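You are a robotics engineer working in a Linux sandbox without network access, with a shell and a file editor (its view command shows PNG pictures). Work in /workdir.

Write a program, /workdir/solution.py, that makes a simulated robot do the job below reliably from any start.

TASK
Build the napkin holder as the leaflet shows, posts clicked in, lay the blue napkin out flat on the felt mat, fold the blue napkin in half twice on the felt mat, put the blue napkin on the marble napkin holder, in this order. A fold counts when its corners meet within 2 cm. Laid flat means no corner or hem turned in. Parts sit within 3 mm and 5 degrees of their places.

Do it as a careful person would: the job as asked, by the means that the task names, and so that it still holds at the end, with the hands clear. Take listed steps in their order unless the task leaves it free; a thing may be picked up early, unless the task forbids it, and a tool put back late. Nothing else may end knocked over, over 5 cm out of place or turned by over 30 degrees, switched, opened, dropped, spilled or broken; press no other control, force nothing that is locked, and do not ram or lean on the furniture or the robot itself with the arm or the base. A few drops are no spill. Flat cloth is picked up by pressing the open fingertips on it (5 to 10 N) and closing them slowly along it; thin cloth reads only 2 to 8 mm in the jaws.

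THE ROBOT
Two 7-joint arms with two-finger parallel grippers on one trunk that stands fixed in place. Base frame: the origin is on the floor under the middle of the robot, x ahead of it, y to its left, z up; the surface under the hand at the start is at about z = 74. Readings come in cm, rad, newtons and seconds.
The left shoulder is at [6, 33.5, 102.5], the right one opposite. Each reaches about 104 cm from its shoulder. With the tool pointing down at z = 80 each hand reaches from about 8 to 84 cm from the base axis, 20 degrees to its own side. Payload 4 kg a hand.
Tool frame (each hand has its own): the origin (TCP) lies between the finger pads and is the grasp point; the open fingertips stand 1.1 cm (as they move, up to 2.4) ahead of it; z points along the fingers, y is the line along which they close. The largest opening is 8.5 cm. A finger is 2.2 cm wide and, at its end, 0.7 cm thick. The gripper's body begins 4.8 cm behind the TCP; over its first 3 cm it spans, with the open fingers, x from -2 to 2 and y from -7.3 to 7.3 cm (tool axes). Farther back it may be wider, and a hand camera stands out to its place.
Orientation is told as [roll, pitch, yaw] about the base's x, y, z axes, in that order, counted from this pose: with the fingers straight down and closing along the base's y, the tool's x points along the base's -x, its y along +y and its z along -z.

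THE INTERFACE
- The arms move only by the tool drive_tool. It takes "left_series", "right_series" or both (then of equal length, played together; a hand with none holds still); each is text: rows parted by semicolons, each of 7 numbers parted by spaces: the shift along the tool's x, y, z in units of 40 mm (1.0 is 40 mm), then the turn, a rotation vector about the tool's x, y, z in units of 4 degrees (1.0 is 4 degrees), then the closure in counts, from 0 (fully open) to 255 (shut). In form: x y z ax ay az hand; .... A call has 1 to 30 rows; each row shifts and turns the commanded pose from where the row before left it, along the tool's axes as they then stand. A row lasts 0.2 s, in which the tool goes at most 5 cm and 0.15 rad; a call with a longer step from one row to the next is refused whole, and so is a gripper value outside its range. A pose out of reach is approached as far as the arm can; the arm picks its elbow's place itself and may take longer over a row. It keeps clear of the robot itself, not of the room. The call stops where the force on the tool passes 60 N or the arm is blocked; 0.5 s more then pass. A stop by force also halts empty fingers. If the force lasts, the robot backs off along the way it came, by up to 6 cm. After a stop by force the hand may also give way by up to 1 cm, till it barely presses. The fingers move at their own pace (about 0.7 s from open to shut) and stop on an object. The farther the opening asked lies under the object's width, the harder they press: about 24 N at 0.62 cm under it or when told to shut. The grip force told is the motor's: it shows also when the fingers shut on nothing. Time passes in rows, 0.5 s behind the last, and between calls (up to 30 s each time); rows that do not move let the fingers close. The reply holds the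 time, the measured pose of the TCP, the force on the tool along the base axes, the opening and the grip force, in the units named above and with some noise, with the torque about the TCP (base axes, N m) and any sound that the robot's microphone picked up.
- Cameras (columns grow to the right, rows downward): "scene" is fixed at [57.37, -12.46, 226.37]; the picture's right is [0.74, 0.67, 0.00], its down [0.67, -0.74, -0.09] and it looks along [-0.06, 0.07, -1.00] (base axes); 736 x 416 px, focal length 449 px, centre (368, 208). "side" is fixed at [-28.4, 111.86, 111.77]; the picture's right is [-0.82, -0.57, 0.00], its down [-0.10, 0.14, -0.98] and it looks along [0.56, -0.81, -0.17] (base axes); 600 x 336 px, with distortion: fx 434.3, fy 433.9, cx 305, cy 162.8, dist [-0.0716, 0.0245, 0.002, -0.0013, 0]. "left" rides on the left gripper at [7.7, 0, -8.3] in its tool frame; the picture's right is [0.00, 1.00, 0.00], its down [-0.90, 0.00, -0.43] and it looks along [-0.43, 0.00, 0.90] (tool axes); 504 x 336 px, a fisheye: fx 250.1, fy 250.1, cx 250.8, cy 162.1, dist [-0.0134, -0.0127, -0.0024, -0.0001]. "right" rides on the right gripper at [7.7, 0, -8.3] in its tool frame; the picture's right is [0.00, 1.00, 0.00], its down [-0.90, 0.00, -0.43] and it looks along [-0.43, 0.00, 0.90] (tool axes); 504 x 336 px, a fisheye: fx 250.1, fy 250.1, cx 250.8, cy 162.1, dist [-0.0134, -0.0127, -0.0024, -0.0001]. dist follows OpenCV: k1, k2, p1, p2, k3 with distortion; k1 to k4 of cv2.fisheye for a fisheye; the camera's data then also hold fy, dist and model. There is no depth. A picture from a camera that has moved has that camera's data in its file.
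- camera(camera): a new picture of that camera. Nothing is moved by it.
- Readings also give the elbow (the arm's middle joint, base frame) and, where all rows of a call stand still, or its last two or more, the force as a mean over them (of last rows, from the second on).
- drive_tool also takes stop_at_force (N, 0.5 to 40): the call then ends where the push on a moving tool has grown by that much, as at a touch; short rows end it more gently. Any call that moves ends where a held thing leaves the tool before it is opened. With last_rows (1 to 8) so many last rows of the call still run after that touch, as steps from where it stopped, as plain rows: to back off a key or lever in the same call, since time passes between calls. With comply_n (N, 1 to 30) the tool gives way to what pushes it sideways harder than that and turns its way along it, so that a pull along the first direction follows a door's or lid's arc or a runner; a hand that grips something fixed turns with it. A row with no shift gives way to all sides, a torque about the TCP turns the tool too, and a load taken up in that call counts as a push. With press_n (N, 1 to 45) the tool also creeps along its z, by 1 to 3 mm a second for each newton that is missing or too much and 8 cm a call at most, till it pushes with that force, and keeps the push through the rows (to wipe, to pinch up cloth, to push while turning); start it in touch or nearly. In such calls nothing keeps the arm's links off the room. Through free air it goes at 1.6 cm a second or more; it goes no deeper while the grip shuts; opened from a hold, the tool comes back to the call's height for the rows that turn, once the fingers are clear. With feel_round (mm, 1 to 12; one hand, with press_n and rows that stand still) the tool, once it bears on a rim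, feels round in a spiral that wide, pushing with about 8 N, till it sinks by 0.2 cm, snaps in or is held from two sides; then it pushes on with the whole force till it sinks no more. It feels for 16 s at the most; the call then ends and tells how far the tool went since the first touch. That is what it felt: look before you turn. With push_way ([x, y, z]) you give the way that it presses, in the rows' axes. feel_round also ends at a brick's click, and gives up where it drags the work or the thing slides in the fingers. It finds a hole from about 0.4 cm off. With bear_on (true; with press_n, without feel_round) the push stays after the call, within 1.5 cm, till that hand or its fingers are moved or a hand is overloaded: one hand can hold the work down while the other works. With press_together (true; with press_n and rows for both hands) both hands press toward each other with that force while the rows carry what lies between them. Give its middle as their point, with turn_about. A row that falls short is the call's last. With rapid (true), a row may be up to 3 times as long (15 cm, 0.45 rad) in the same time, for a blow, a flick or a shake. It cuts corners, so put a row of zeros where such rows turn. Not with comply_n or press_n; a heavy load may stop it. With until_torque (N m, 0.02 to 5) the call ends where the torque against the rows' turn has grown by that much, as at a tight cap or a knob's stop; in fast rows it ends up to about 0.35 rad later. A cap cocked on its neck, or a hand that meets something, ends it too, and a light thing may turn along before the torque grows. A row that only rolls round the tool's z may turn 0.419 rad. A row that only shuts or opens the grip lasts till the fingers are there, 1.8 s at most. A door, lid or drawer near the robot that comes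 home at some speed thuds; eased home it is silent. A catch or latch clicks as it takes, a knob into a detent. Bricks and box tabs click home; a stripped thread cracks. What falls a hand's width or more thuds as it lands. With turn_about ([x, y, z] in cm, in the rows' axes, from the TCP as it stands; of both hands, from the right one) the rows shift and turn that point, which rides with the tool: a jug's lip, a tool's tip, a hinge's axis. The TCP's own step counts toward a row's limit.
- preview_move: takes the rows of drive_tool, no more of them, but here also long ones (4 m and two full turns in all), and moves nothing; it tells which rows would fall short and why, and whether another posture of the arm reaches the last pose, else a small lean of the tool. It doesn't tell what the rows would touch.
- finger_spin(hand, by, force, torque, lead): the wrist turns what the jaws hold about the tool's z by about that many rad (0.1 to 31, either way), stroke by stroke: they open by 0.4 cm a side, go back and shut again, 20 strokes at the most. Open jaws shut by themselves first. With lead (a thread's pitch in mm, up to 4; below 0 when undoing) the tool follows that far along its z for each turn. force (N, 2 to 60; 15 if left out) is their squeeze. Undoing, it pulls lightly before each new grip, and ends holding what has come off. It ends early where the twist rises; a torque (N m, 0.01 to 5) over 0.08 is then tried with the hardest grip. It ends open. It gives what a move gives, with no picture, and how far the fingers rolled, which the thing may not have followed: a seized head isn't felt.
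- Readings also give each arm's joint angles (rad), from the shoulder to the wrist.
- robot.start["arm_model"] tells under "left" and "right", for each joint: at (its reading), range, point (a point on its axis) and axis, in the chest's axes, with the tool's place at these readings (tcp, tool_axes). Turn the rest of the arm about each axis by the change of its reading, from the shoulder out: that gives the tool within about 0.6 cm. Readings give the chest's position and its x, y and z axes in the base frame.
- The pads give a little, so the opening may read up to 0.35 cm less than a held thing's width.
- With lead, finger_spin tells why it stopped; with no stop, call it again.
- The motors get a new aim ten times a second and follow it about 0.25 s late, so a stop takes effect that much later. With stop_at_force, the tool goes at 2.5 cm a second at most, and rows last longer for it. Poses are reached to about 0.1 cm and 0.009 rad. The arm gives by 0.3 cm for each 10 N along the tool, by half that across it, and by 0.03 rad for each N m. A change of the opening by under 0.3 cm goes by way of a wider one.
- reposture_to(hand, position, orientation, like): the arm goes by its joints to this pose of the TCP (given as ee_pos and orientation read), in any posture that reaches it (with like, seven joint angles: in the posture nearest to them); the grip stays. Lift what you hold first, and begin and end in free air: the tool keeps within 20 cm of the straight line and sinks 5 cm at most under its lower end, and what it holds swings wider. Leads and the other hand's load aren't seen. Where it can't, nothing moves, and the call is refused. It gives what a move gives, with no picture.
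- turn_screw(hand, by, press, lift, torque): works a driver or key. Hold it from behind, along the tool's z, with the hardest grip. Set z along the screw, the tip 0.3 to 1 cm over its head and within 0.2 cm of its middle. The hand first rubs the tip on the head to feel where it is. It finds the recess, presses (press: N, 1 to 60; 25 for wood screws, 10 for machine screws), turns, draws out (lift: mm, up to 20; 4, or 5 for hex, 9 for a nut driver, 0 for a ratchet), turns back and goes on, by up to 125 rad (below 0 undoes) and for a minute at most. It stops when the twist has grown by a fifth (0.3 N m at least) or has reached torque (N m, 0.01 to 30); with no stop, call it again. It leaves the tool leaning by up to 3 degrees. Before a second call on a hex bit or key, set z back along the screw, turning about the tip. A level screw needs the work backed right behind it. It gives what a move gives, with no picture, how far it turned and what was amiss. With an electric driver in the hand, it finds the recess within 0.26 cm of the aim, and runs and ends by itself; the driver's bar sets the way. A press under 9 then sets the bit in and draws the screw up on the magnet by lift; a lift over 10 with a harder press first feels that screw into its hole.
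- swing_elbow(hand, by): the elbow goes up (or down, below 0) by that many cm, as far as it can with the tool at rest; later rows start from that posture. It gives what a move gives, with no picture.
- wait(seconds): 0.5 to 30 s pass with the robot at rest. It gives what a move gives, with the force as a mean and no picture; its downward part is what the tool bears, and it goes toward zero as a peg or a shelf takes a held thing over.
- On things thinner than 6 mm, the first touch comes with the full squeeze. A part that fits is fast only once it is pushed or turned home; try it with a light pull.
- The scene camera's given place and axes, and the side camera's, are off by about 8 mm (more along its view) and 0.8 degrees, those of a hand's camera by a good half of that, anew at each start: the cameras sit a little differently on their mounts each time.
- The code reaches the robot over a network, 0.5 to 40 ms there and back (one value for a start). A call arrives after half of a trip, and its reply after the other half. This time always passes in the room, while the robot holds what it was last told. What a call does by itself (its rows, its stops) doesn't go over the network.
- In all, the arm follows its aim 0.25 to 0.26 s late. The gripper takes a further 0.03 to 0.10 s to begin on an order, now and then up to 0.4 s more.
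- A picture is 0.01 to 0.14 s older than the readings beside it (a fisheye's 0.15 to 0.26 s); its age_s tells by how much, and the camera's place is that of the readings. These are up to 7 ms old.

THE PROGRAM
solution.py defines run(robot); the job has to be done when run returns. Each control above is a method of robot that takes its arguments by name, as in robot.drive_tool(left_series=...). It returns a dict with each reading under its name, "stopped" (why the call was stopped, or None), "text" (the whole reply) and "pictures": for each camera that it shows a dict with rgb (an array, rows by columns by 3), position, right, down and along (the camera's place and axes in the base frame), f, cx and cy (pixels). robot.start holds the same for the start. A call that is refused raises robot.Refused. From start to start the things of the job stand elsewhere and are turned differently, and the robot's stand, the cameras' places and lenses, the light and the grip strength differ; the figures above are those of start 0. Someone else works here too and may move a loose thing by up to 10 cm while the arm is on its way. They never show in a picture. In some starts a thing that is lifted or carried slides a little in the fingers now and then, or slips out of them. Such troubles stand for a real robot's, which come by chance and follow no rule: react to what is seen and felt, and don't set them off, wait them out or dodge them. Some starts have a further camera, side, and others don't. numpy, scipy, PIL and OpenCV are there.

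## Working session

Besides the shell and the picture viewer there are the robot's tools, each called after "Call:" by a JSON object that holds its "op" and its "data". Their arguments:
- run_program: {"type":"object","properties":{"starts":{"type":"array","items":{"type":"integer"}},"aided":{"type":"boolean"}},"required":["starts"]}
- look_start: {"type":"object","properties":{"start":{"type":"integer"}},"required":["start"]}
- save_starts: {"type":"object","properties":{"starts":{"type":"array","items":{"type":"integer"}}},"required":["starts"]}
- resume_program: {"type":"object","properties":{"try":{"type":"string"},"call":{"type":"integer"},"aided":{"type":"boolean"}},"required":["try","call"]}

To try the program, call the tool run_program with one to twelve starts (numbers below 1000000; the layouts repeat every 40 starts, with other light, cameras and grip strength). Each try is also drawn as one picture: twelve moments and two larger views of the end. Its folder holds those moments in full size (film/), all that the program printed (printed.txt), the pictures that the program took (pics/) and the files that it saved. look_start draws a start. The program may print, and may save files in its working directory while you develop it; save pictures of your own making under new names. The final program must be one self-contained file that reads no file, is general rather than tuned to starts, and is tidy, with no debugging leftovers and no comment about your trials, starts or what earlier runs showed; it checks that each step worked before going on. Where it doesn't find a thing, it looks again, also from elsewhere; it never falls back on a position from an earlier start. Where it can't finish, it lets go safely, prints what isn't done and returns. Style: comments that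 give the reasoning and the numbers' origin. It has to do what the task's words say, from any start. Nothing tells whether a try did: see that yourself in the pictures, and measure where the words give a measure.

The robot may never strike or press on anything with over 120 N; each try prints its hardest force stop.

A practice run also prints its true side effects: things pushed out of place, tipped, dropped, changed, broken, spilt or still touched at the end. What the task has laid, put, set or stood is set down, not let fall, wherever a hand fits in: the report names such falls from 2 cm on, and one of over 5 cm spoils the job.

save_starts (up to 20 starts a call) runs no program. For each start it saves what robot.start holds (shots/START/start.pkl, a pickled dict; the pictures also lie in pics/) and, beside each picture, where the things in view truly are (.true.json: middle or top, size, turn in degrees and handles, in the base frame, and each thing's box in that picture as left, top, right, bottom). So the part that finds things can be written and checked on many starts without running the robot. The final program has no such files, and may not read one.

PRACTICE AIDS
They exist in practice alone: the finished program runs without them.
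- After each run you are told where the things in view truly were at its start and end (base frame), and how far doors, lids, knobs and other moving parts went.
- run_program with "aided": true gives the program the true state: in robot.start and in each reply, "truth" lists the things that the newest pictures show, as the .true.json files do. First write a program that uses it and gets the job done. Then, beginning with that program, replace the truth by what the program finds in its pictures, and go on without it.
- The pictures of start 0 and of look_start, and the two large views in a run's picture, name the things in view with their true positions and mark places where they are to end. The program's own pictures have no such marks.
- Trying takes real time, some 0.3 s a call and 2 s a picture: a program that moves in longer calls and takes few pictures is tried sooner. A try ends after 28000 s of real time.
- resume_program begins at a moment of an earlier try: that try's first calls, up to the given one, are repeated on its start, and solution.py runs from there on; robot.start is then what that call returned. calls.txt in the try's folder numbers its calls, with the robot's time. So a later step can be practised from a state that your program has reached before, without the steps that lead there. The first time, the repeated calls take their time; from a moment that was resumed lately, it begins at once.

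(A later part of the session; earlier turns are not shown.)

```bash
cd /workdir; cat src/50_holder.py
```

```text
# ---------------------------------------------------------------------------------------------
# Building the holder, with the right hand
# ---------------------------------------------------------------------------------------------

# Each socket (ahead, left), the camera's side for a look at it, and its side while the post goes in.
# In this order the camera never comes down on a seated post; the wall and the leaflet stay clear.
SOCKETS = (((-1, -1), -55 * DEG, 60 * DEG), ((-1, 1), 60 * DEG, 60 * DEG),
           ((1, 1), 125 * DEG, 125 * DEG), ((1, -1), 35 * DEG, 125 * DEG))
POST_LEAN = -15 * DEG  # lets the camera see the post's foot past the fingertips
RAIL_GRIP_OFF = 3.2  # so far from its middle, the far eye is in the camera's view
HAND = "right"


class Builder:
    def __init__(self, bench):
        self.bench, self.arms = bench, bench.arms
        self.seated, self.stray = [], False

    def build(self):
        for corner, look_side, side in SOCKETS:
            for _ in range(6):
                if self.set_post(np.array(corner), look_side, side):
                    break
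            else:
                raise Failed("a post is not clicked in")
        for side in (-1, 1):
            for _ in range(6):
                if self.set_rail(side) and self.rail_shows(side):
                    break
                self.clear_posts()
            else:
                raise Failed("a rail is not on its posts")

    def holds(self, least):
        return least < self.arms.opening(HAND) < least + 1.1

    def touch_down(self, position, axes, floor):
        """Sink with open fingers till they touch, and back off a little; False if they land too high."""
        arms = self.arms
        ahead = -2.45 * axes[2, 2] + 1.1 * abs(axes[2, 0])  # from the TCP down to the fingers' lowest corner
        arms.settle(HAND, at(position, floor + ahead + 2.0), axes)
        arms.shift(HAND, -UP * 2.6, speed=2.5, stop_at_force=3)
        height = arms.position(HAND)[2] - ahead - floor
        arms.shift(HAND, UP * 0.12)
        return height < 0.5

    def release(self, rise_to=90):
        self.arms.go(HAND, grip=grip_for(3.0), rest=1)
        self.bench.rise(HAND, rise_to)

    def set_down(self, position, axes):
        """Lower what the hand holds at a pose till it bears, and let go."""
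        self.arms.go(HAND, position, axes, speed=12)
        self.arms.shift(HAND, -UP * 6, speed=2.5, stop_at_force=2.5)
        if abs(axes[2, 1]) > 0.2:  # room for the lower finger to open
            self.arms.shift(HAND, UP * 1.2 * abs(axes[2, 1]))
        self.release()

    # Posts

    def two_views(self, point, z):
        bench = self.bench
        bench.rise(HAND, 90)
        return [bench.look_at(HAND, point + at(bench.holder.left * y, 0), z, bench.holder.yaw, 10 * DEG, 0)
                for y in (6, -1)]

    def take_from_block(self):
        """Take the leftmost post out of the block."""
        holder = self.bench.holder
        for ahead, left, z in ((19, 0, 95), (17, 8, 102)):
            block = at(holder.place(ahead, left), 81)
            posts = [xy for xy in find_standing_posts(self.two_views(block, z), block[:2], 22, POST_IN_BLOCK_Z)
                     if np.abs(holder.local(xy)).max() > MARBLE_HALF + 1]
            note('POSTS', np.array(posts), truth('brass post'))  # DEV
            for xy in sorted(posts, key=lambda xy: -holder.local(xy)[1]):
                held = self.take_standing(xy, POST_IN_BLOCK_Z, 125 * DEG)
                if held:
                    return held
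        self.stray = True
        return None

    def take_standing(self, xy, z, side):
        """Lift a post that stands with its middle at the height z. Returns how it lies in the hand."""
        bench, arms = self.bench, self.arms
        axes = tool(bench.holder.yaw + side, POST_LEAN)
        arms.go(HAND, at(xy, 90), axes, grip_for(3.0))
        arms.go(HAND, at(xy, z + 7.2))
        close = find_standing_posts([bench.look(HAND)], xy, 2.0, z)
        note('CLOSE', np.array(close), truth('brass post', near=xy))  # DEV
        if close:
            arms.settle(HAND, at(close[0], z + 6.7), axes)
            if arms.shift(HAND, -UP * 6.25, speed=8):
                middle = axes.T @ (at(close[0], z) - arms.position(HAND))
                arms.go(HAND, grip=255, rest=1)
                if self.holds(0.9) and arms.go(HAND, at(close[0], 81.8), speed=2.5, stop_at_force=12):
                    return middle * (1, 0, 1), axes.T @ UP
        self.release()
        return None

    def take_stray(self, side):
        """Search the table for a post that has slipped out of the hand, and take it up."""
        bench, holder = self.bench, self.bench.holder
        for ahead, left in ((0, 0), (-9, -4), (14, 0), (-4, 22), (10, 28)):
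            place = holder.place(ahead, left)
            views = self.two_views(at(place, MARBLE_Z), 100)
            lying = [(score, post, z) for z in (MARBLE_Z, TABLE_Z, MAT_Z)
                     for score, post in find_lying_posts(views, place, 24, z) if bench.floor(post.middle) == z]
            note('LYING', [(round(s, 2), p.middle.round(1).tolist(), round(p.yaw / DEG), z) for s, p, z in lying], truth('brass post'))  # DEV
            if lying:
                return self.take_lying(*max(lying, key=lambda found: found[0])[1:])
            for z in (MARBLE_Z, TABLE_Z):
                for xy in find_standing_posts(views, place, 24, z + POST_HALF):
                    known = any(norm(holder.local(xy) - np.array(corner) * SOCKET_OFF) < 2 for corner in self.seated)
                    if bench.floor(xy) == z and not known and (z == MARBLE_Z or holder.local(xy)[0] < MARBLE_HALF):
                        return self.take_standing(xy, z + POST_HALF, side), POST_LEAN
        self.stray = False
        return None, 0.0

    def take_lying(self, post, floor):
        """Lay a post on the marble with its head to the left, and take it again with the hand leaning by
        45 degrees. Half a turn of the wrist then stands it upright."""
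        bench, arms, holder = self.bench, self.arms, self.bench.holder
        for lean in (0.0, 45 * DEG):
            sides = [post.yaw + math.pi] if lean else [post.yaw, post.yaw + math.pi]
            side = min(sides, key=lambda side: strain(HAND, at(post.middle, 78), tool(side)) + abs(wrap(side - 1)))
            view = bench.look_at(HAND, at(post.middle, floor), 87, side, lean * 0.7, grip_for(3.0))
            close = find_lying_posts([view], post.middle, 3.0, floor)
            note('CLOSE', [(round(s, 2), p.middle.round(2).tolist(), round(p.yaw / DEG)) for s, p in close], truth('brass post', near=post.middle), truth('brass post', 'yaw'))  # DEV
            if not close:
                return None, 0.0
            post = max(close, key=lambda found: found[0])[1]
            if lean and abs(wrap(post.yaw + math.pi - side)) > 1:
                return None, 0.0
            axes = tool(side + wrap(post.yaw - side, math.pi), lean)
            landed = self.touch_down(at(post.place(1.0 if lean else 0, 0), 0) - 2.4 * axes[:, 2], axes, floor)
            held = axes.T @ (at(post.middle, floor + 0.7) - arms.position(HAND)) * (1, 0, 1), axes.T @ at(post.ahead, 0)
            if landed:
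                arms.go(HAND, grip=255, rest=1)
            if not (landed and self.holds(0.9)):
                self.release()
                return None, 0.0
            bench.rise(HAND, 82 if floor == MARBLE_Z else 87)
            if not lean:
                axes = turn(UP * wrap(holder.yaw + math.pi / 2 - post.yaw)) @ axes
                post, floor = Frame(holder.middle, holder.yaw + math.pi / 2), MARBLE_Z
                arms.go(HAND, at(post.middle, arms.aim[HAND][0][2]), speed=12)
                self.set_down(at(post.middle, 80), axes)
        arms.go(HAND, at(holder.middle, 86), speed=10)
        arms.go(HAND, axes=tool(holder.yaw + math.pi / 2, -45 * DEG))
        return held, -45 * DEG

    def set_post(self, corner, look_side, side):
        """Fetch a post and click it into the socket at this corner."""
        bench, arms = self.bench, self.arms
        held, lean = self.take_stray(side) if self.stray else (self.take_from_block(), POST_LEAN)
        if held is None:
            return False
        self.stray = True  # until it is in its socket
        if lean != POST_LEAN:
            look_side = side = math.pi / 2
        ahead, left = bench.holder.local(arms.position(HAND))
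        if ahead > MARBLE_HALF:  # pass between the far sockets
            arms.go(HAND, at(bench.holder.place(SOCKET_OFF, np.clip(left, -5, 5)), 81.8), speed=15)
        for height in (1.6, 4.0, 4.0):
            holder = bench.holder
            axes = tool(holder.yaw + look_side, lean)
            # The sockets are 5 cm from the table's edges, so the look is taken from well inside them.
            foot = held[0] - held[1] * POST_HALF
            beside = holder.place(*corner * ((5.0, 5.0) if lean == POST_LEAN else (4.0, 9.0)))
            arms.go(HAND, at(beside, SOCKET_Z + height) - axes @ foot, axes, speed=15)
            view = bench.look(HAND)
            if not self.holds(0.9):
                self.release()
                return False
            held = find_in_hand(view, post_shape, *held, np.arange(-4.4, 1.3, 0.4)) or held
            note('HELD', arms.position(HAND) + arms.pose(HAND)[1] @ held[0], arms.pose(HAND)[1] @ held[1], truth('brass post', near=arms.position(HAND)))  # DEV
            socket = find_socket(view, holder.place(*corner * SOCKET_OFF), 2.0)
            note('SOCKET', socket, holder.place(*corner * SOCKET_OFF))  # DEV
            if socket is None:
                if height > 2:
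                    bench.find_base()
                continue
            axes, foot = tool(holder.yaw + side, lean), held[0] - held[1] * POST_HALF
            axes = turn(np.cross(axes @ held[1], UP)) @ axes
            clicked = arms.go(HAND, at(beside, SOCKET_Z + 1.2) - axes @ foot, axes) and self.insert(socket, axes, foot)
            note('INSERT', clicked, truth('brass post', near=socket))  # DEV
            if clicked:
                self.release()
                self.seated.append(corner)
                self.stray = False
                return True
            if not self.holds(0.9):
                self.release()
                return False
            arms.shift(HAND, UP * 2.8, speed=5)
        self.set_down(at(bench.holder.middle, MARBLE_Z + 2.5) - axes @ (held[0] - held[1] * POST_HALF), axes)
        return False

    def insert(self, socket, axes, foot):
        """Push the held post's foot into the socket. True if it then withstands a light pull."""
        arms = self.arms
        down = [float(v) for v in axes.T @ -UP]

        def depth():
            return SOCKET_Z - (arms.position(HAND) + axes @ foot)[2]

        if not (arms.settle(HAND, at(socket, SOCKET_Z + 0.8) - axes @ foot, axes, speed=7) and self.holds(0.9)):
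            return False
        arms.shift(HAND, -UP * 2.6, speed=2, stop_at_force=6)
        snapped = arms.heard("snap")
        note('depth', depth(), snapped)  # DEV
        if not snapped and depth() < 0.55:  # the pin is 1.05 cm long: it stands on the rim
            arms.go(HAND, rest=2, press_n=12, feel_round=4, push_way=down)
            snapped = arms.heard("snap")
            note('felt', depth(), snapped)  # DEV
        if not snapped and self.holds(0.9):
            arms.shift(HAND, -UP * 1.2, speed=1.5, stop_at_force=15)
            note('pushed', depth(), arms.heard("snap"))  # DEV
        arms.go(HAND, arms.position(HAND) + UP * 0.05)
        return self.holds(0.9) and not arms.shift(HAND, UP * 0.7, speed=0.7, stop_at_force=3) and self.holds(0.9)

    # Rails

    def seated_posts(self, side):
        """Where the near and the far post on this side stand, seen from close by."""
        bench = self.bench
        for z in (90, 94, 90):
            places = [bench.holder.place(ahead * SOCKET_OFF, side * SOCKET_OFF) for ahead in (-1, 1)]
            found = [find_seated_post(bench.look_at(HAND, at(xy, 82), z, bench.holder.yaw), xy, 2.0) for xy in places]
            note('HEADS', found[0], found[1], [truth('brass post', near=xy) for xy in places])  # DEV
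            if all(xy is not None for xy in found) and abs(norm(found[1] - found[0]) - 2 * SOCKET_OFF) < 0.5:
                return found
            bench.find_base()
        raise Failed("a post is missing from its socket")

    def take_rail(self):
        """Pick up a loose rail. Returns how it lies in the hand, and the hand's lean."""
        bench, arms = self.bench, self.arms
        rails = []
        for frame, ahead, left in ((bench.mat, 0, -3), (bench.holder, 0, 5), (bench.mat, 8, 8), (bench.mat, -8, -10)):
            place = frame.place(ahead, left)
            view = bench.look_at(HAND, at(place, MAT_Z), 108, frame.yaw, 10 * DEG, 0)
            rails = [rail for rail in find_rails(view, place, 32, bench.floor(place) + 0.5)
                     if not self.is_seated(view, rail)]
            if rails:
                break
        note('RAILS', np.array([r.middle for r in rails]), truth('brass rail'))  # DEV
        for rail in sorted(rails, key=lambda rail: norm(rail.middle - bench.holder.middle)):
            floor = bench.floor(rail.middle)
            side, lean = min(((wrap(rail.yaw, math.pi) + half, lean * DEG) for lean in (0, 10, 20, 30)
                              for half in (0, math.pi)),
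                             key=lambda o: strain(HAND, at(rail.middle + way(o[0]) * RAIL_GRIP_OFF, 78), tool(*o)))
            arms.go(HAND, at(rail.middle + way(side) * (RAIL_GRIP_OFF - 14 * math.sin(lean)), 89), tool(side, lean),
                    grip_for(3.0))
            close = find_rails(bench.look(HAND), rail.middle, 3.0, floor + 0.5)
            note('CLOSE', np.array([r.middle for r in close]), truth('brass rail', near=rail.middle))  # DEV
            if not close:
                continue
            side += wrap(close[0].yaw - side, math.pi)
            axes = tool(side, lean)
            if self.touch_down(at(close[0].middle + way(side) * RAIL_GRIP_OFF, 0) - 2 * axes[:, 2], axes, floor):
                middle = axes.T @ (at(close[0].middle, floor + 0.5) - arms.position(HAND))
                arms.go(HAND, grip=255, rest=1)
                if self.holds(0.5):
                    return (middle * (1, 0, 1), axes.T @ at(way(side), 0)), lean
            self.release()
            break
        return None, 0.0

    def is_seated(self, view, rail):
        """Whether what looks like a lying rail is one on the posts, seen against the table."""
        raised = view.on_plane(view.project(at(rail.middle, MAT_Z + 0.5)), RAIL_SEATED_Z)
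        ahead, left = self.bench.holder.local(raised)
        return abs(ahead) < 5 and abs(abs(left) - SOCKET_OFF) < 1.2 and abs(wrap(rail.yaw - self.bench.holder.yaw, math.pi)) < 0.1

    def lay_aside(self, roll=0.0):
        """Put the held rail on the mat. One that stands on edge topples flat from a roll of over 30 degrees."""
        arms, mat = self.arms, self.bench.mat
        view = self.bench.look_at(HAND, at(mat.middle, MAT_Z), 102, mat.yaw, 10 * DEG)
        others = [mat.local(rail.middle)[1] for rail in find_rails(view, mat.middle, 26, MAT_Z + 0.5)]
        xy = mat.place(0, max((-12, -4, 4, 12), key=lambda left: min([abs(left - y) for y in others] + [12])))
        axes = tilt(tool(mat.yaw), mat.left, roll)
        arms.go(HAND, at(xy, 88), axes)
        self.set_down(at(xy, 81), axes)

    def set_rail(self, side):
        """Fetch a rail and lay its eyes over the pins of the two posts on this side."""
        bench, arms = self.bench, self.arms
        near, far = self.seated_posts(side)
        held, lean = self.take_rail()
        if held is None:
            return False
        arms.go(HAND, at(arms.aim[HAND][0], 85) - UP * (arms.aim[HAND][1] @ held[0])[2], speed=12)
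        if arms.opening(HAND) > 0.92:  # the bar is 0.8 cm wide and 1 cm high
            self.lay_aside(40 * DEG)
            return False
        along = unit(far - near)
        axes = tool(heading(along), lean)
        beside = (near + far) / 2 - left_of(along) * side * 3.5
        for nudge in ((0, 0), (0.25, 0), (-0.25, 0), (0, 0.25), (0, -0.25)):
            if not (self.holds(0.5) and arms.go(HAND, at(beside, 85) - axes @ held[0], axes, speed=15)):
                break
            view = bench.look(HAND)
            held = self.holds(0.5) and find_in_hand(view, rail_shape, *held, np.arange(-2.4, 2.5, 0.4))
            note('HELD', held and (arms.position(HAND) + arms.pose(HAND)[1] @ held[0]), held and held[1], truth('brass rail', near=arms.position(HAND)))  # DEV
            again = find_seated_post(view, far, 2.0)
            note('FAR', again, far)  # DEV
            if not held or again is None or norm(again - far) > 0.7:  # the base has been moved
                break
            middle = Frame((near + far) / 2, heading(along)).place(*nudge)
            axes = turn(np.cross(axes @ held[1], at(along, 0))) @ axes
            if not (arms.go(HAND, at(middle, 85) - axes @ held[0], axes, speed=10)
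                    and arms.settle(HAND, at(middle, RAIL_SEATED_Z + 2.1) - axes @ held[0], axes)):
                break
            arms.shift(HAND, -UP * 2.8, speed=2, stop_at_force=8)
            height = (arms.position(HAND) + axes @ held[0])[2] - RAIL_SEATED_Z
            note('ON', height, truth('brass rail', near=middle))  # DEV
            if abs(height) < 0.35 and self.holds(0.5):
                self.release(92)
                return True
            arms.shift(HAND, UP * (2.9 - height), speed=5)
        if self.holds(0.5):
            self.lay_aside()
        else:
            self.release(92)
        return False

    def sits(self, middle, along):
        """The side on whose posts a rail at this place sits, or 0."""
        holder = self.bench.holder
        ahead, left = holder.local(middle)
        seated = (math.hypot(ahead, abs(left) - SOCKET_OFF) < 0.8 and abs(middle[2] - RAIL_SEATED_Z) < 0.5
                  and norm(np.cross(along, at(holder.ahead, 0))) < 2 * DEG)
        return int(np.sign(left)) if seated else 0

    def rails_over_base(self):
        holder = self.bench.holder
        views = [self.bench.look_at(HAND, at(holder.place(0, left), 80), 102, holder.yaw + side * DEG, 10 * DEG, 0)
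                 for left, side in ((0, 0), (4, 80))]
        rails = find_leaning_rails(views, holder.middle, 22)
        note('OVER', [(np.round(m, 2).tolist(), np.round(a, 2).tolist()) for m, a in rails], truth('brass rail'))  # DEV
        return rails

    def rail_shows(self, side):
        return any(self.sits(*rail) == side for rail in self.rails_over_base())

    def clear_posts(self):
        """Take away a rail that has fallen on the posts or leans on one."""
        arms = self.arms
        self.bench.find_base()
        for middle, along in self.rails_over_base():
            if not self.sits(middle, along) and middle[2] > MARBLE_Z + 1.2:
                axes = tool(wrap(heading(along), math.pi))
                arms.go(HAND, at(middle, 92), axes, grip_for(3.5))
                arms.go(HAND, middle + UP * 4.5, speed=10)
                if arms.go(HAND, middle + UP * 1.4, speed=2.5, stop_at_force=4):
                    arms.go(HAND, grip=255, rest=1)
                if self.holds(0.5) and arms.go(HAND, at(middle, middle[2] + 4.5), speed=2.5, stop_at_force=8):
                    self.bench.rise(HAND, 92)
                    self.lay_aside()
                else:
                    self.release(92)
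```

Call:
{"op": "resume_program", "data": {"try": "045_start1", "call": 206, "aided": true}}

```text
start 1: the program ran to its end; ended at 565 s after 190 calls; force stops 0; side effects: none; picture: runs/066_start1/film.png
truly, at the start (base frame, cm): brass rail middle [63.0, -22.7, 75.0], turned -171.0 degrees; brass rail middle [56.7, -2.1, 75.0], turned -150.0 degrees; brass post middle [78.1, -34.2, 78.3], turned 89.0 degrees; brass post middle [78.0, -39.7, 78.3], turned 89.0 degrees; brass post middle [77.9, -45.2, 78.3], turned 89.0 degrees; brass post middle [77.9, -50.7, 78.3], turned 89.0 degrees; blue napkin middle [71.1, 32.0, 75.9], its own corners [[64.8, 30.7, 74.3], [72.5, 20.6, 74.2], [68.6, 38.1, 77.1], [67.8, 43.5, 74.1]], 19% lying open; felt mat top [62.8, -3.0, 74.5], turned -90.0 degrees; marble napkin holder top [58.5, -40.0, 75.5], turned -90.0 degrees; napkin holder middle [58.5, -40.0, 75.4], turned -90.0 degrees; post block middle [78.0, -42.4, 74.8], turned -1.0 degrees; napkin holder leaflet middle [92.9, -33.1, 87.3], turned -93.0 degrees
truly, at the end (base frame, cm): brass rail middle [63.3, 1.2, 75.0], turned 179.0 degrees; brass rail middle [58.4, -28.2, 82.3], turned 180.0 degrees; brass post middle [46.8, -51.7, 79.5], turned 24.0 degrees; brass post middle [46.8, -28.3, 79.5], turned 24.0 degrees; brass post middle [70.2, -28.3, 79.5], turned 89.0 degrees; brass post middle [70.2, -51.7, 79.5], turned 89.0 degrees; blue napkin middle [71.1, 32.0, 75.9], its own corners [[64.8, 30.7, 74.3], [72.5, 20.6, 74.2], [68.6, 38.1, 77.1], [67.8, 43.5, 74.1]], 19% lying open; felt mat top [62.8, -3.0, 74.5], turned -90.0 degrees; marble napkin holder top [58.5, -40.0, 75.5], turned -90.0 degrees; napkin holder middle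 [58.5, -40.0, 75.4], turned -90.0 degrees; post block middle [78.0, -42.4, 74.8], turned -1.0 degrees; napkin holder leaflet middle [92.9, -33.1, 87.3], turned -93.0 degrees
```

```bash
cd /workdir; grep -n '##' runs/066_start1/log.txt | grep -v LOOK | cut -c1-260; cat runs/066_start1/printed.txt
```

```text
1:## MAT [62.84, -2.92] -0.59
2:## HOLDER [58.43, -39.97] 0.24
9:## HOLDER [58.35, -40.03] 0.77 T[[58.5, -40.0, 75.5]]
18:## OVER [([55.09, -48.44, 80.58], [0.91, 0.37, -0.2])] T[[57.5, -47.5, 80.0], [56.7, -2.1, 75.0]]
34:## CLEARED 25
43:## HEADS [46.71, -51.61] [70.12, -51.64] ['T[46.8, -51.7, 79.5]', 'T[70.2, -51.7, 79.5]']
48:## RAILS [[65.04, -14.95], [56.5, -2.04]] T[[65.1, -15.0, 75.0], [56.7, -2.1, 75.0]]
53:## CLOSE [[65.04, -14.97]] T[65.1, -15.0, 75.0]
66:## HOLDER [58.35, -39.84] 0.36 T[[58.5, -40.0, 75.5]]
75:## OVER [] T[[65.2, -14.8, 75.0], [56.7, -2.1, 75.0]]
84:## HEADS [46.71, -51.65] [70.13, -51.66] ['T[46.8, -51.7, 79.5]', 'T[70.2, -51.7, 79.5]']
89:## RAILS [[65.22, -14.79], [56.53, -2.03]] T[[65.2, -14.8, 75.0], [56.7, -2.1, 75.0]]
94:## CLOSE [[65.14, -14.8]] T[65.2, -14.8, 75.0]
107:## HELD [58.52, -48.44, 84.73] [1.0, 0.0, 0.02] T[58.5, -48.5, 84.9]
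108:## FAR [70.15, -51.58] [70.13, -51.66]
113:## ON -0.24 T[58.4, -51.7, 82.3]
124:## OVER [([58.26, -51.61, 82.38], [1.0, 0.04, 0.05])] T[[58.4, -51.7, 82.3], [56.7, -2.1, 75.0]]
129:## HOLDER [58.36, -39.87] 0.28 T[[58.5, -40.0, 75.5]]
138:## OVER [([58.48, -51.68, 82.21], [1.0, 0.01, 0.0])] T[[58.4, -51.7, 82.3], [56.7, -2.1, 75.0]]
147:## HEADS [46.46, -51.93] [70.08, -51.88] ['T[46.8, -51.7, 79.5]', 'T[70.2, -51.7, 79.5]']
152:## RAILS [[56.56, -2.0]] T[[58.4, -51.7, 82.3], [56.7, -2.1, 75.0]]
157:## CLOSE [[56.63, -2.02]] T[56.7, -2.1, 75.0]
169:## HELD [58.47, -48.22, 84.79] [1.0, 0.0, 0.01] T[58.4, -48.2, 84.9]
170:## FAR None [70.08, -51.88]
185:## HOLDER [58.37, -39.8] 0.36 T[[58.5, -40.0, 75.5]]
194:## OVER [([58.3, -51.55, 82.46], [1.0, 0.03, 0.04])] T[[58.4, -51.7, 82.3], [59.5, -14.8, 75.0]]
218:## HEADS [46.75, -28.2] [70.17, -28.19] ['T[46.8, -28.3, 79.5]', 'T[70.2, -28.3, 79.5]']
223:## RAILS [[59.54, -14.83], [63.19, 1.27]] T[[63.3, 1.2, 75.0], [59.5, -14.8, 75.0]]
228:## CLOSE [[59.47, -14.81]] T[59.5, -14.8, 75.0]
240:## HELD [58.54, -31.62, 84.78] [1.0, 0.0, 0.01] T[58.5, -31.7, 85.0]
241:## FAR [70.12, -28.15] [70.17, -28.19]
247:## ON -0.21 T[58.4, -28.2, 82.3]
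258:## OVER [([58.38, -28.02, 81.96], [1.0, 0.01, -0.01])] T[[63.3, 1.2, 75.0], [58.4, -28.2, 82.3]]
263:## HOLDER [58.36, -39.96] 0.13 T[[58.5, -40.0, 75.5]]
264:## END T[[63.3, 1.2, 75.0], [58.4, -28.2, 82.3]]
```

View /workdir/runs/066_start1/film.png

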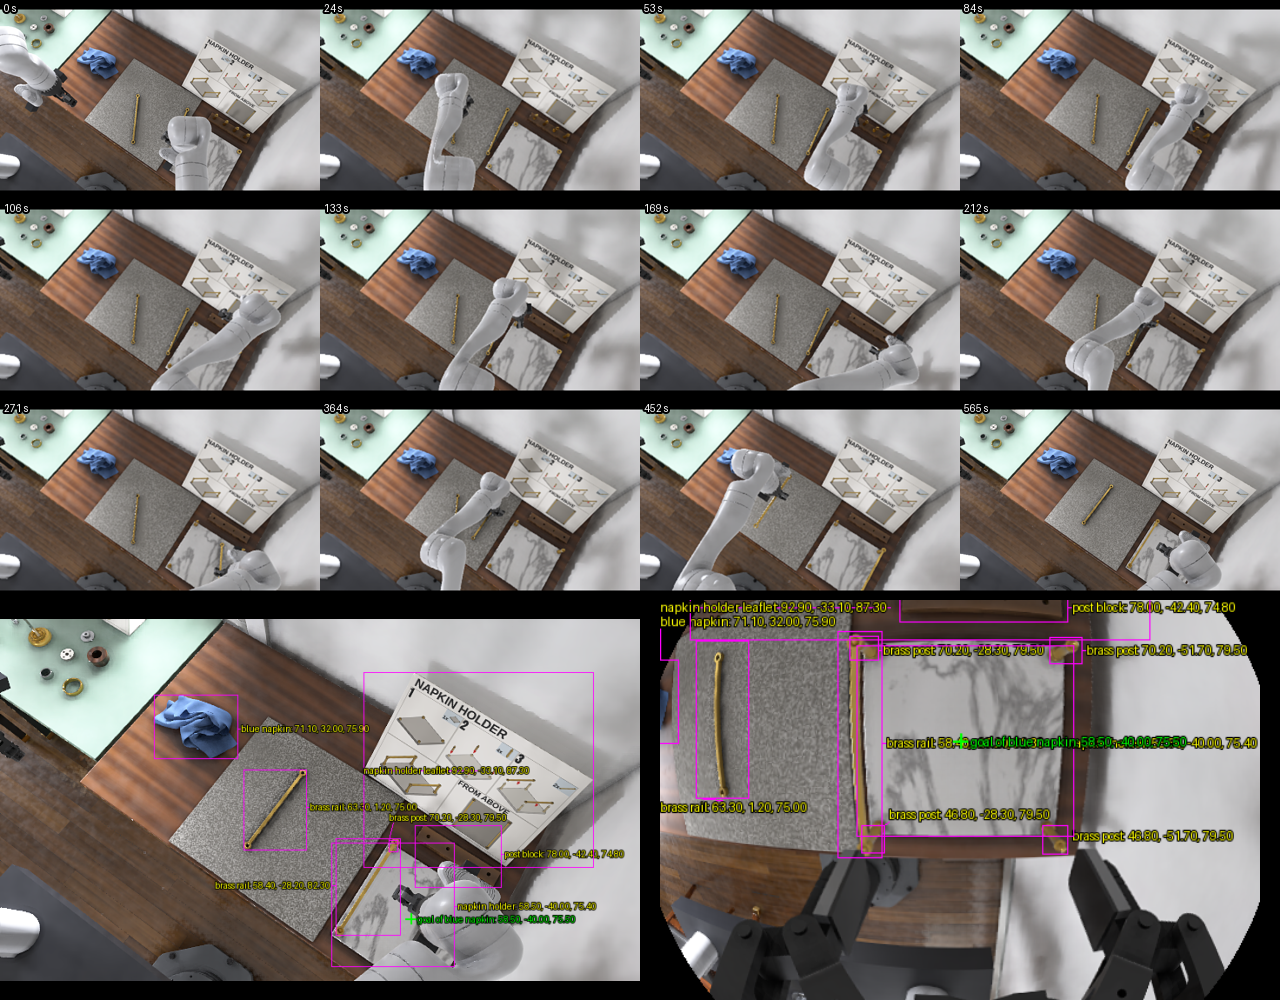

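```bash
cd /workdir; sed -n '19,34p;53,64p' runs/066_start1/log.txt | cut -c1-230
```

```text
12 271.2 (30) drive  | R [54.99, -48.49, 92.02] [0.1, -0.2, -157.8] F[-0.6, -1.5, -0.3] o3.48/0 e-34,137 q0.5,-0.3,1.1,0.9 
13 272.5 (31) drive  | R [55.04, -48.59, 85.0] [-0.1, -0.2, -157.9] F[-0.6, 0.4, -0.2] o3.48/0 e-35,134 q0.4,-0.3,1.0,1.0 
14 274.4 (32) drive {'stop_at_force': 4} | R [55.03, -48.45, 81.9] [-0.1, -0.2, -157.9] F[-0.4, -0.1, -0.7] o3.48/0 e-35,133 q0.4,-0.4,0.9,1.0 
15 275.8 (33) drive  | R [55.02, -48.41, 81.92] [0.1, -0.2, -158.0] F[-0.4, 1.4, 0.7] o0.80/30 e-35,133 q0.4,-0.4,0.9,1.0 
16 277.7 (35) drive {'stop_at_force': 8} | R [55.04, -48.53, 85.05] [-0.1, 0.1, -157.9] F[0.1, -0.5, -3.1] o0.80/30 e-35,135 q0.4,-0.3,1.0,1.0 
17 279.0 (36) drive  | R [55.02, -48.53, 91.99] [-0.1, 0.1, -157.8] F[1.3, -0.2, -2.0] o0.80/29 e-34,137 q0.5,-0.3,1.1,0.9 
18 282.8 (40) drive  | R [60.23, -3.17, 102.04] [-0.1, 10.0, 179.5] F[0.1, -0.3, -2.7] o0.80/30 e-14,135 q0.6,-0.3,1.3,-0.3 
19 283.8 (41) wait {'seconds': 0.5} | L [37.8, 43.92, 106.09] [0.2, 0.0, -179.9] F[0.3, -0.7, -1.1] o8.49/0 e35,145 q0.0,-0.0,1.3,0.3 | R [60.24, -3.16, 102.04] [-0.1, 10.0, 179.5] F[0.4, -0.4, -0.5] o0.80/30 e-14,135 q0.6,-0.3,1.
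## LOOK lay_aside 20
20 pic#3 right ([[64.8, 30.7, 74.3], [72.5, 20.6, 74.2], [68.6, 38.1, 77.1], [67.8, 43.5, 74.1]], 0.19)
21 287.1 (47) drive  | R [62.79, -14.69, 87.7] [0.0, -0.1, 179.4] F[0.2, 0.9, -2.5] o0.80/30 e-17,130 q0.5,-0.4,1.2,-0.1 
22 288.4 (49) drive  | R [62.59, -14.92, 81.11] [0.0, -0.1, 179.4] F[-0.3, 0.0, -1.0] o0.80/30 e-16,128 q0.5,-0.4,1.1,-0.0 
23 290.1 (50) drive {'stop_at_force': 2.5} | R [62.76, -14.96, 79.16] [-0.1, 0.1, 179.4] F[-0.5, 0.1, -1.2] o0.80/30 e-16,127 q0.5,-0.4,1.0,-0.0 stopped in row 6 (right hand): FORCE
24 291.4 (51) drive  | R [62.8, -14.94, 79.19] [-0.1, 0.1, 179.4] F[-0.6, 0.1, 0.4] o2.99/0 e-16,127 q0.5,-0.4,1.0,-0.0 
25 292.8 (52) drive  | R [62.8, -14.89, 90.1] [0.0, 0.2, 179.4] F[-0.2, 0.4, -0.4] o2.99/0 e-18,131 q0.5,-0.4,1.3,-0.1 
## CLEARED 25
## CLOSE [[65.04, -14.97]] T[65.1, -15.0, 75.0]
38 311.7 (67) drive  | R [68.17, -14.87, 79.08] [0.3, -0.2, 179.5] F[0.4, -0.1, 0.1] o3.04/0 e-17,122 q0.5,-0.4,1.2,-0.1 
39 312.5 (68) drive  | R [68.25, -15.03, 79.06] [0.0, 0.2, 179.5] F[-0.2, -0.3, 0.3] o3.04/0 e-17,123 q0.5,-0.4,1.2,-0.1 
40 314.4 (69) drive {'stop_at_force': 3} | R [68.26, -14.88, 76.86] [0.0, 0.2, 179.6] F[-0.4, -0.4, 0.5] o3.04/0 e-16,121 q0.5,-0.5,1.1,-0.0 stopped in row 6 (right hand): FORCE
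41 315.1 (69) drive  | R [68.3, -15.0, 76.96] [0.0, 0.2, 179.5] F[0.1, -0.3, 0.0] o3.04/0 e-17,121 q0.5,-0.5,1.1,-0.0 
42 316.4 (70) drive  | R [68.32, -14.97, 77.03] [0.0, 0.3, 179.5] F[1.1, 0.7, 0.5] o0.81/29 e-17,121 q0.5,-0.5,1.1,-0.0 
43 318.4 (72) drive  | R [68.36, -14.95, 86.92] [0.0, 0.3, 179.5] F[0.4, -0.2, 0.6] o0.00/23 e-18,125 q0.5,-0.4,1.3,-0.1 stopped in row 5 (right hand): the held thing left the tool
44 319.9 (73) drive  | R [68.36, -14.95, 86.91] [0.0, 0.3, 179.5] F[0.4, -0.5, -0.3] o3.02/0 e-18,125 q0.5,-0.4,1.3,-0.1 
45 320.9 (73) drive  | R [68.36, -14.86, 91.91] [0.0, 0.3, 179.5] F[-0.5, -0.7, -0.4] o3.02/0 e-19,127 q0.5,-0.4,1.4,-0.1 
46 323.8 (75) drive  | R [55.91, -40.12, 104.02] [0.0, 9.9, 179.9] F[-1.3, -0.4, 0.5] o8.47/0 e-30,141 q0.6,-0.3,1.2,0.4 
47 324.8 (76) wait {'seconds': 0.5} | L [37.79, 43.93, 106.09] [0.2, 0.0, -179.9] F[-0.7, -1.5, 0.0] o8.49/0 e35,145 q0.0,-0.0,1.3,0.3 | R [55.91, -40.12, 104.03] [0.0, 9.9, 179.9] F[-0.3, -0.4, 0.8] o8.47/0 e-30,141 q0.6,-0.3,1.2
## LOOK find_base 48
```

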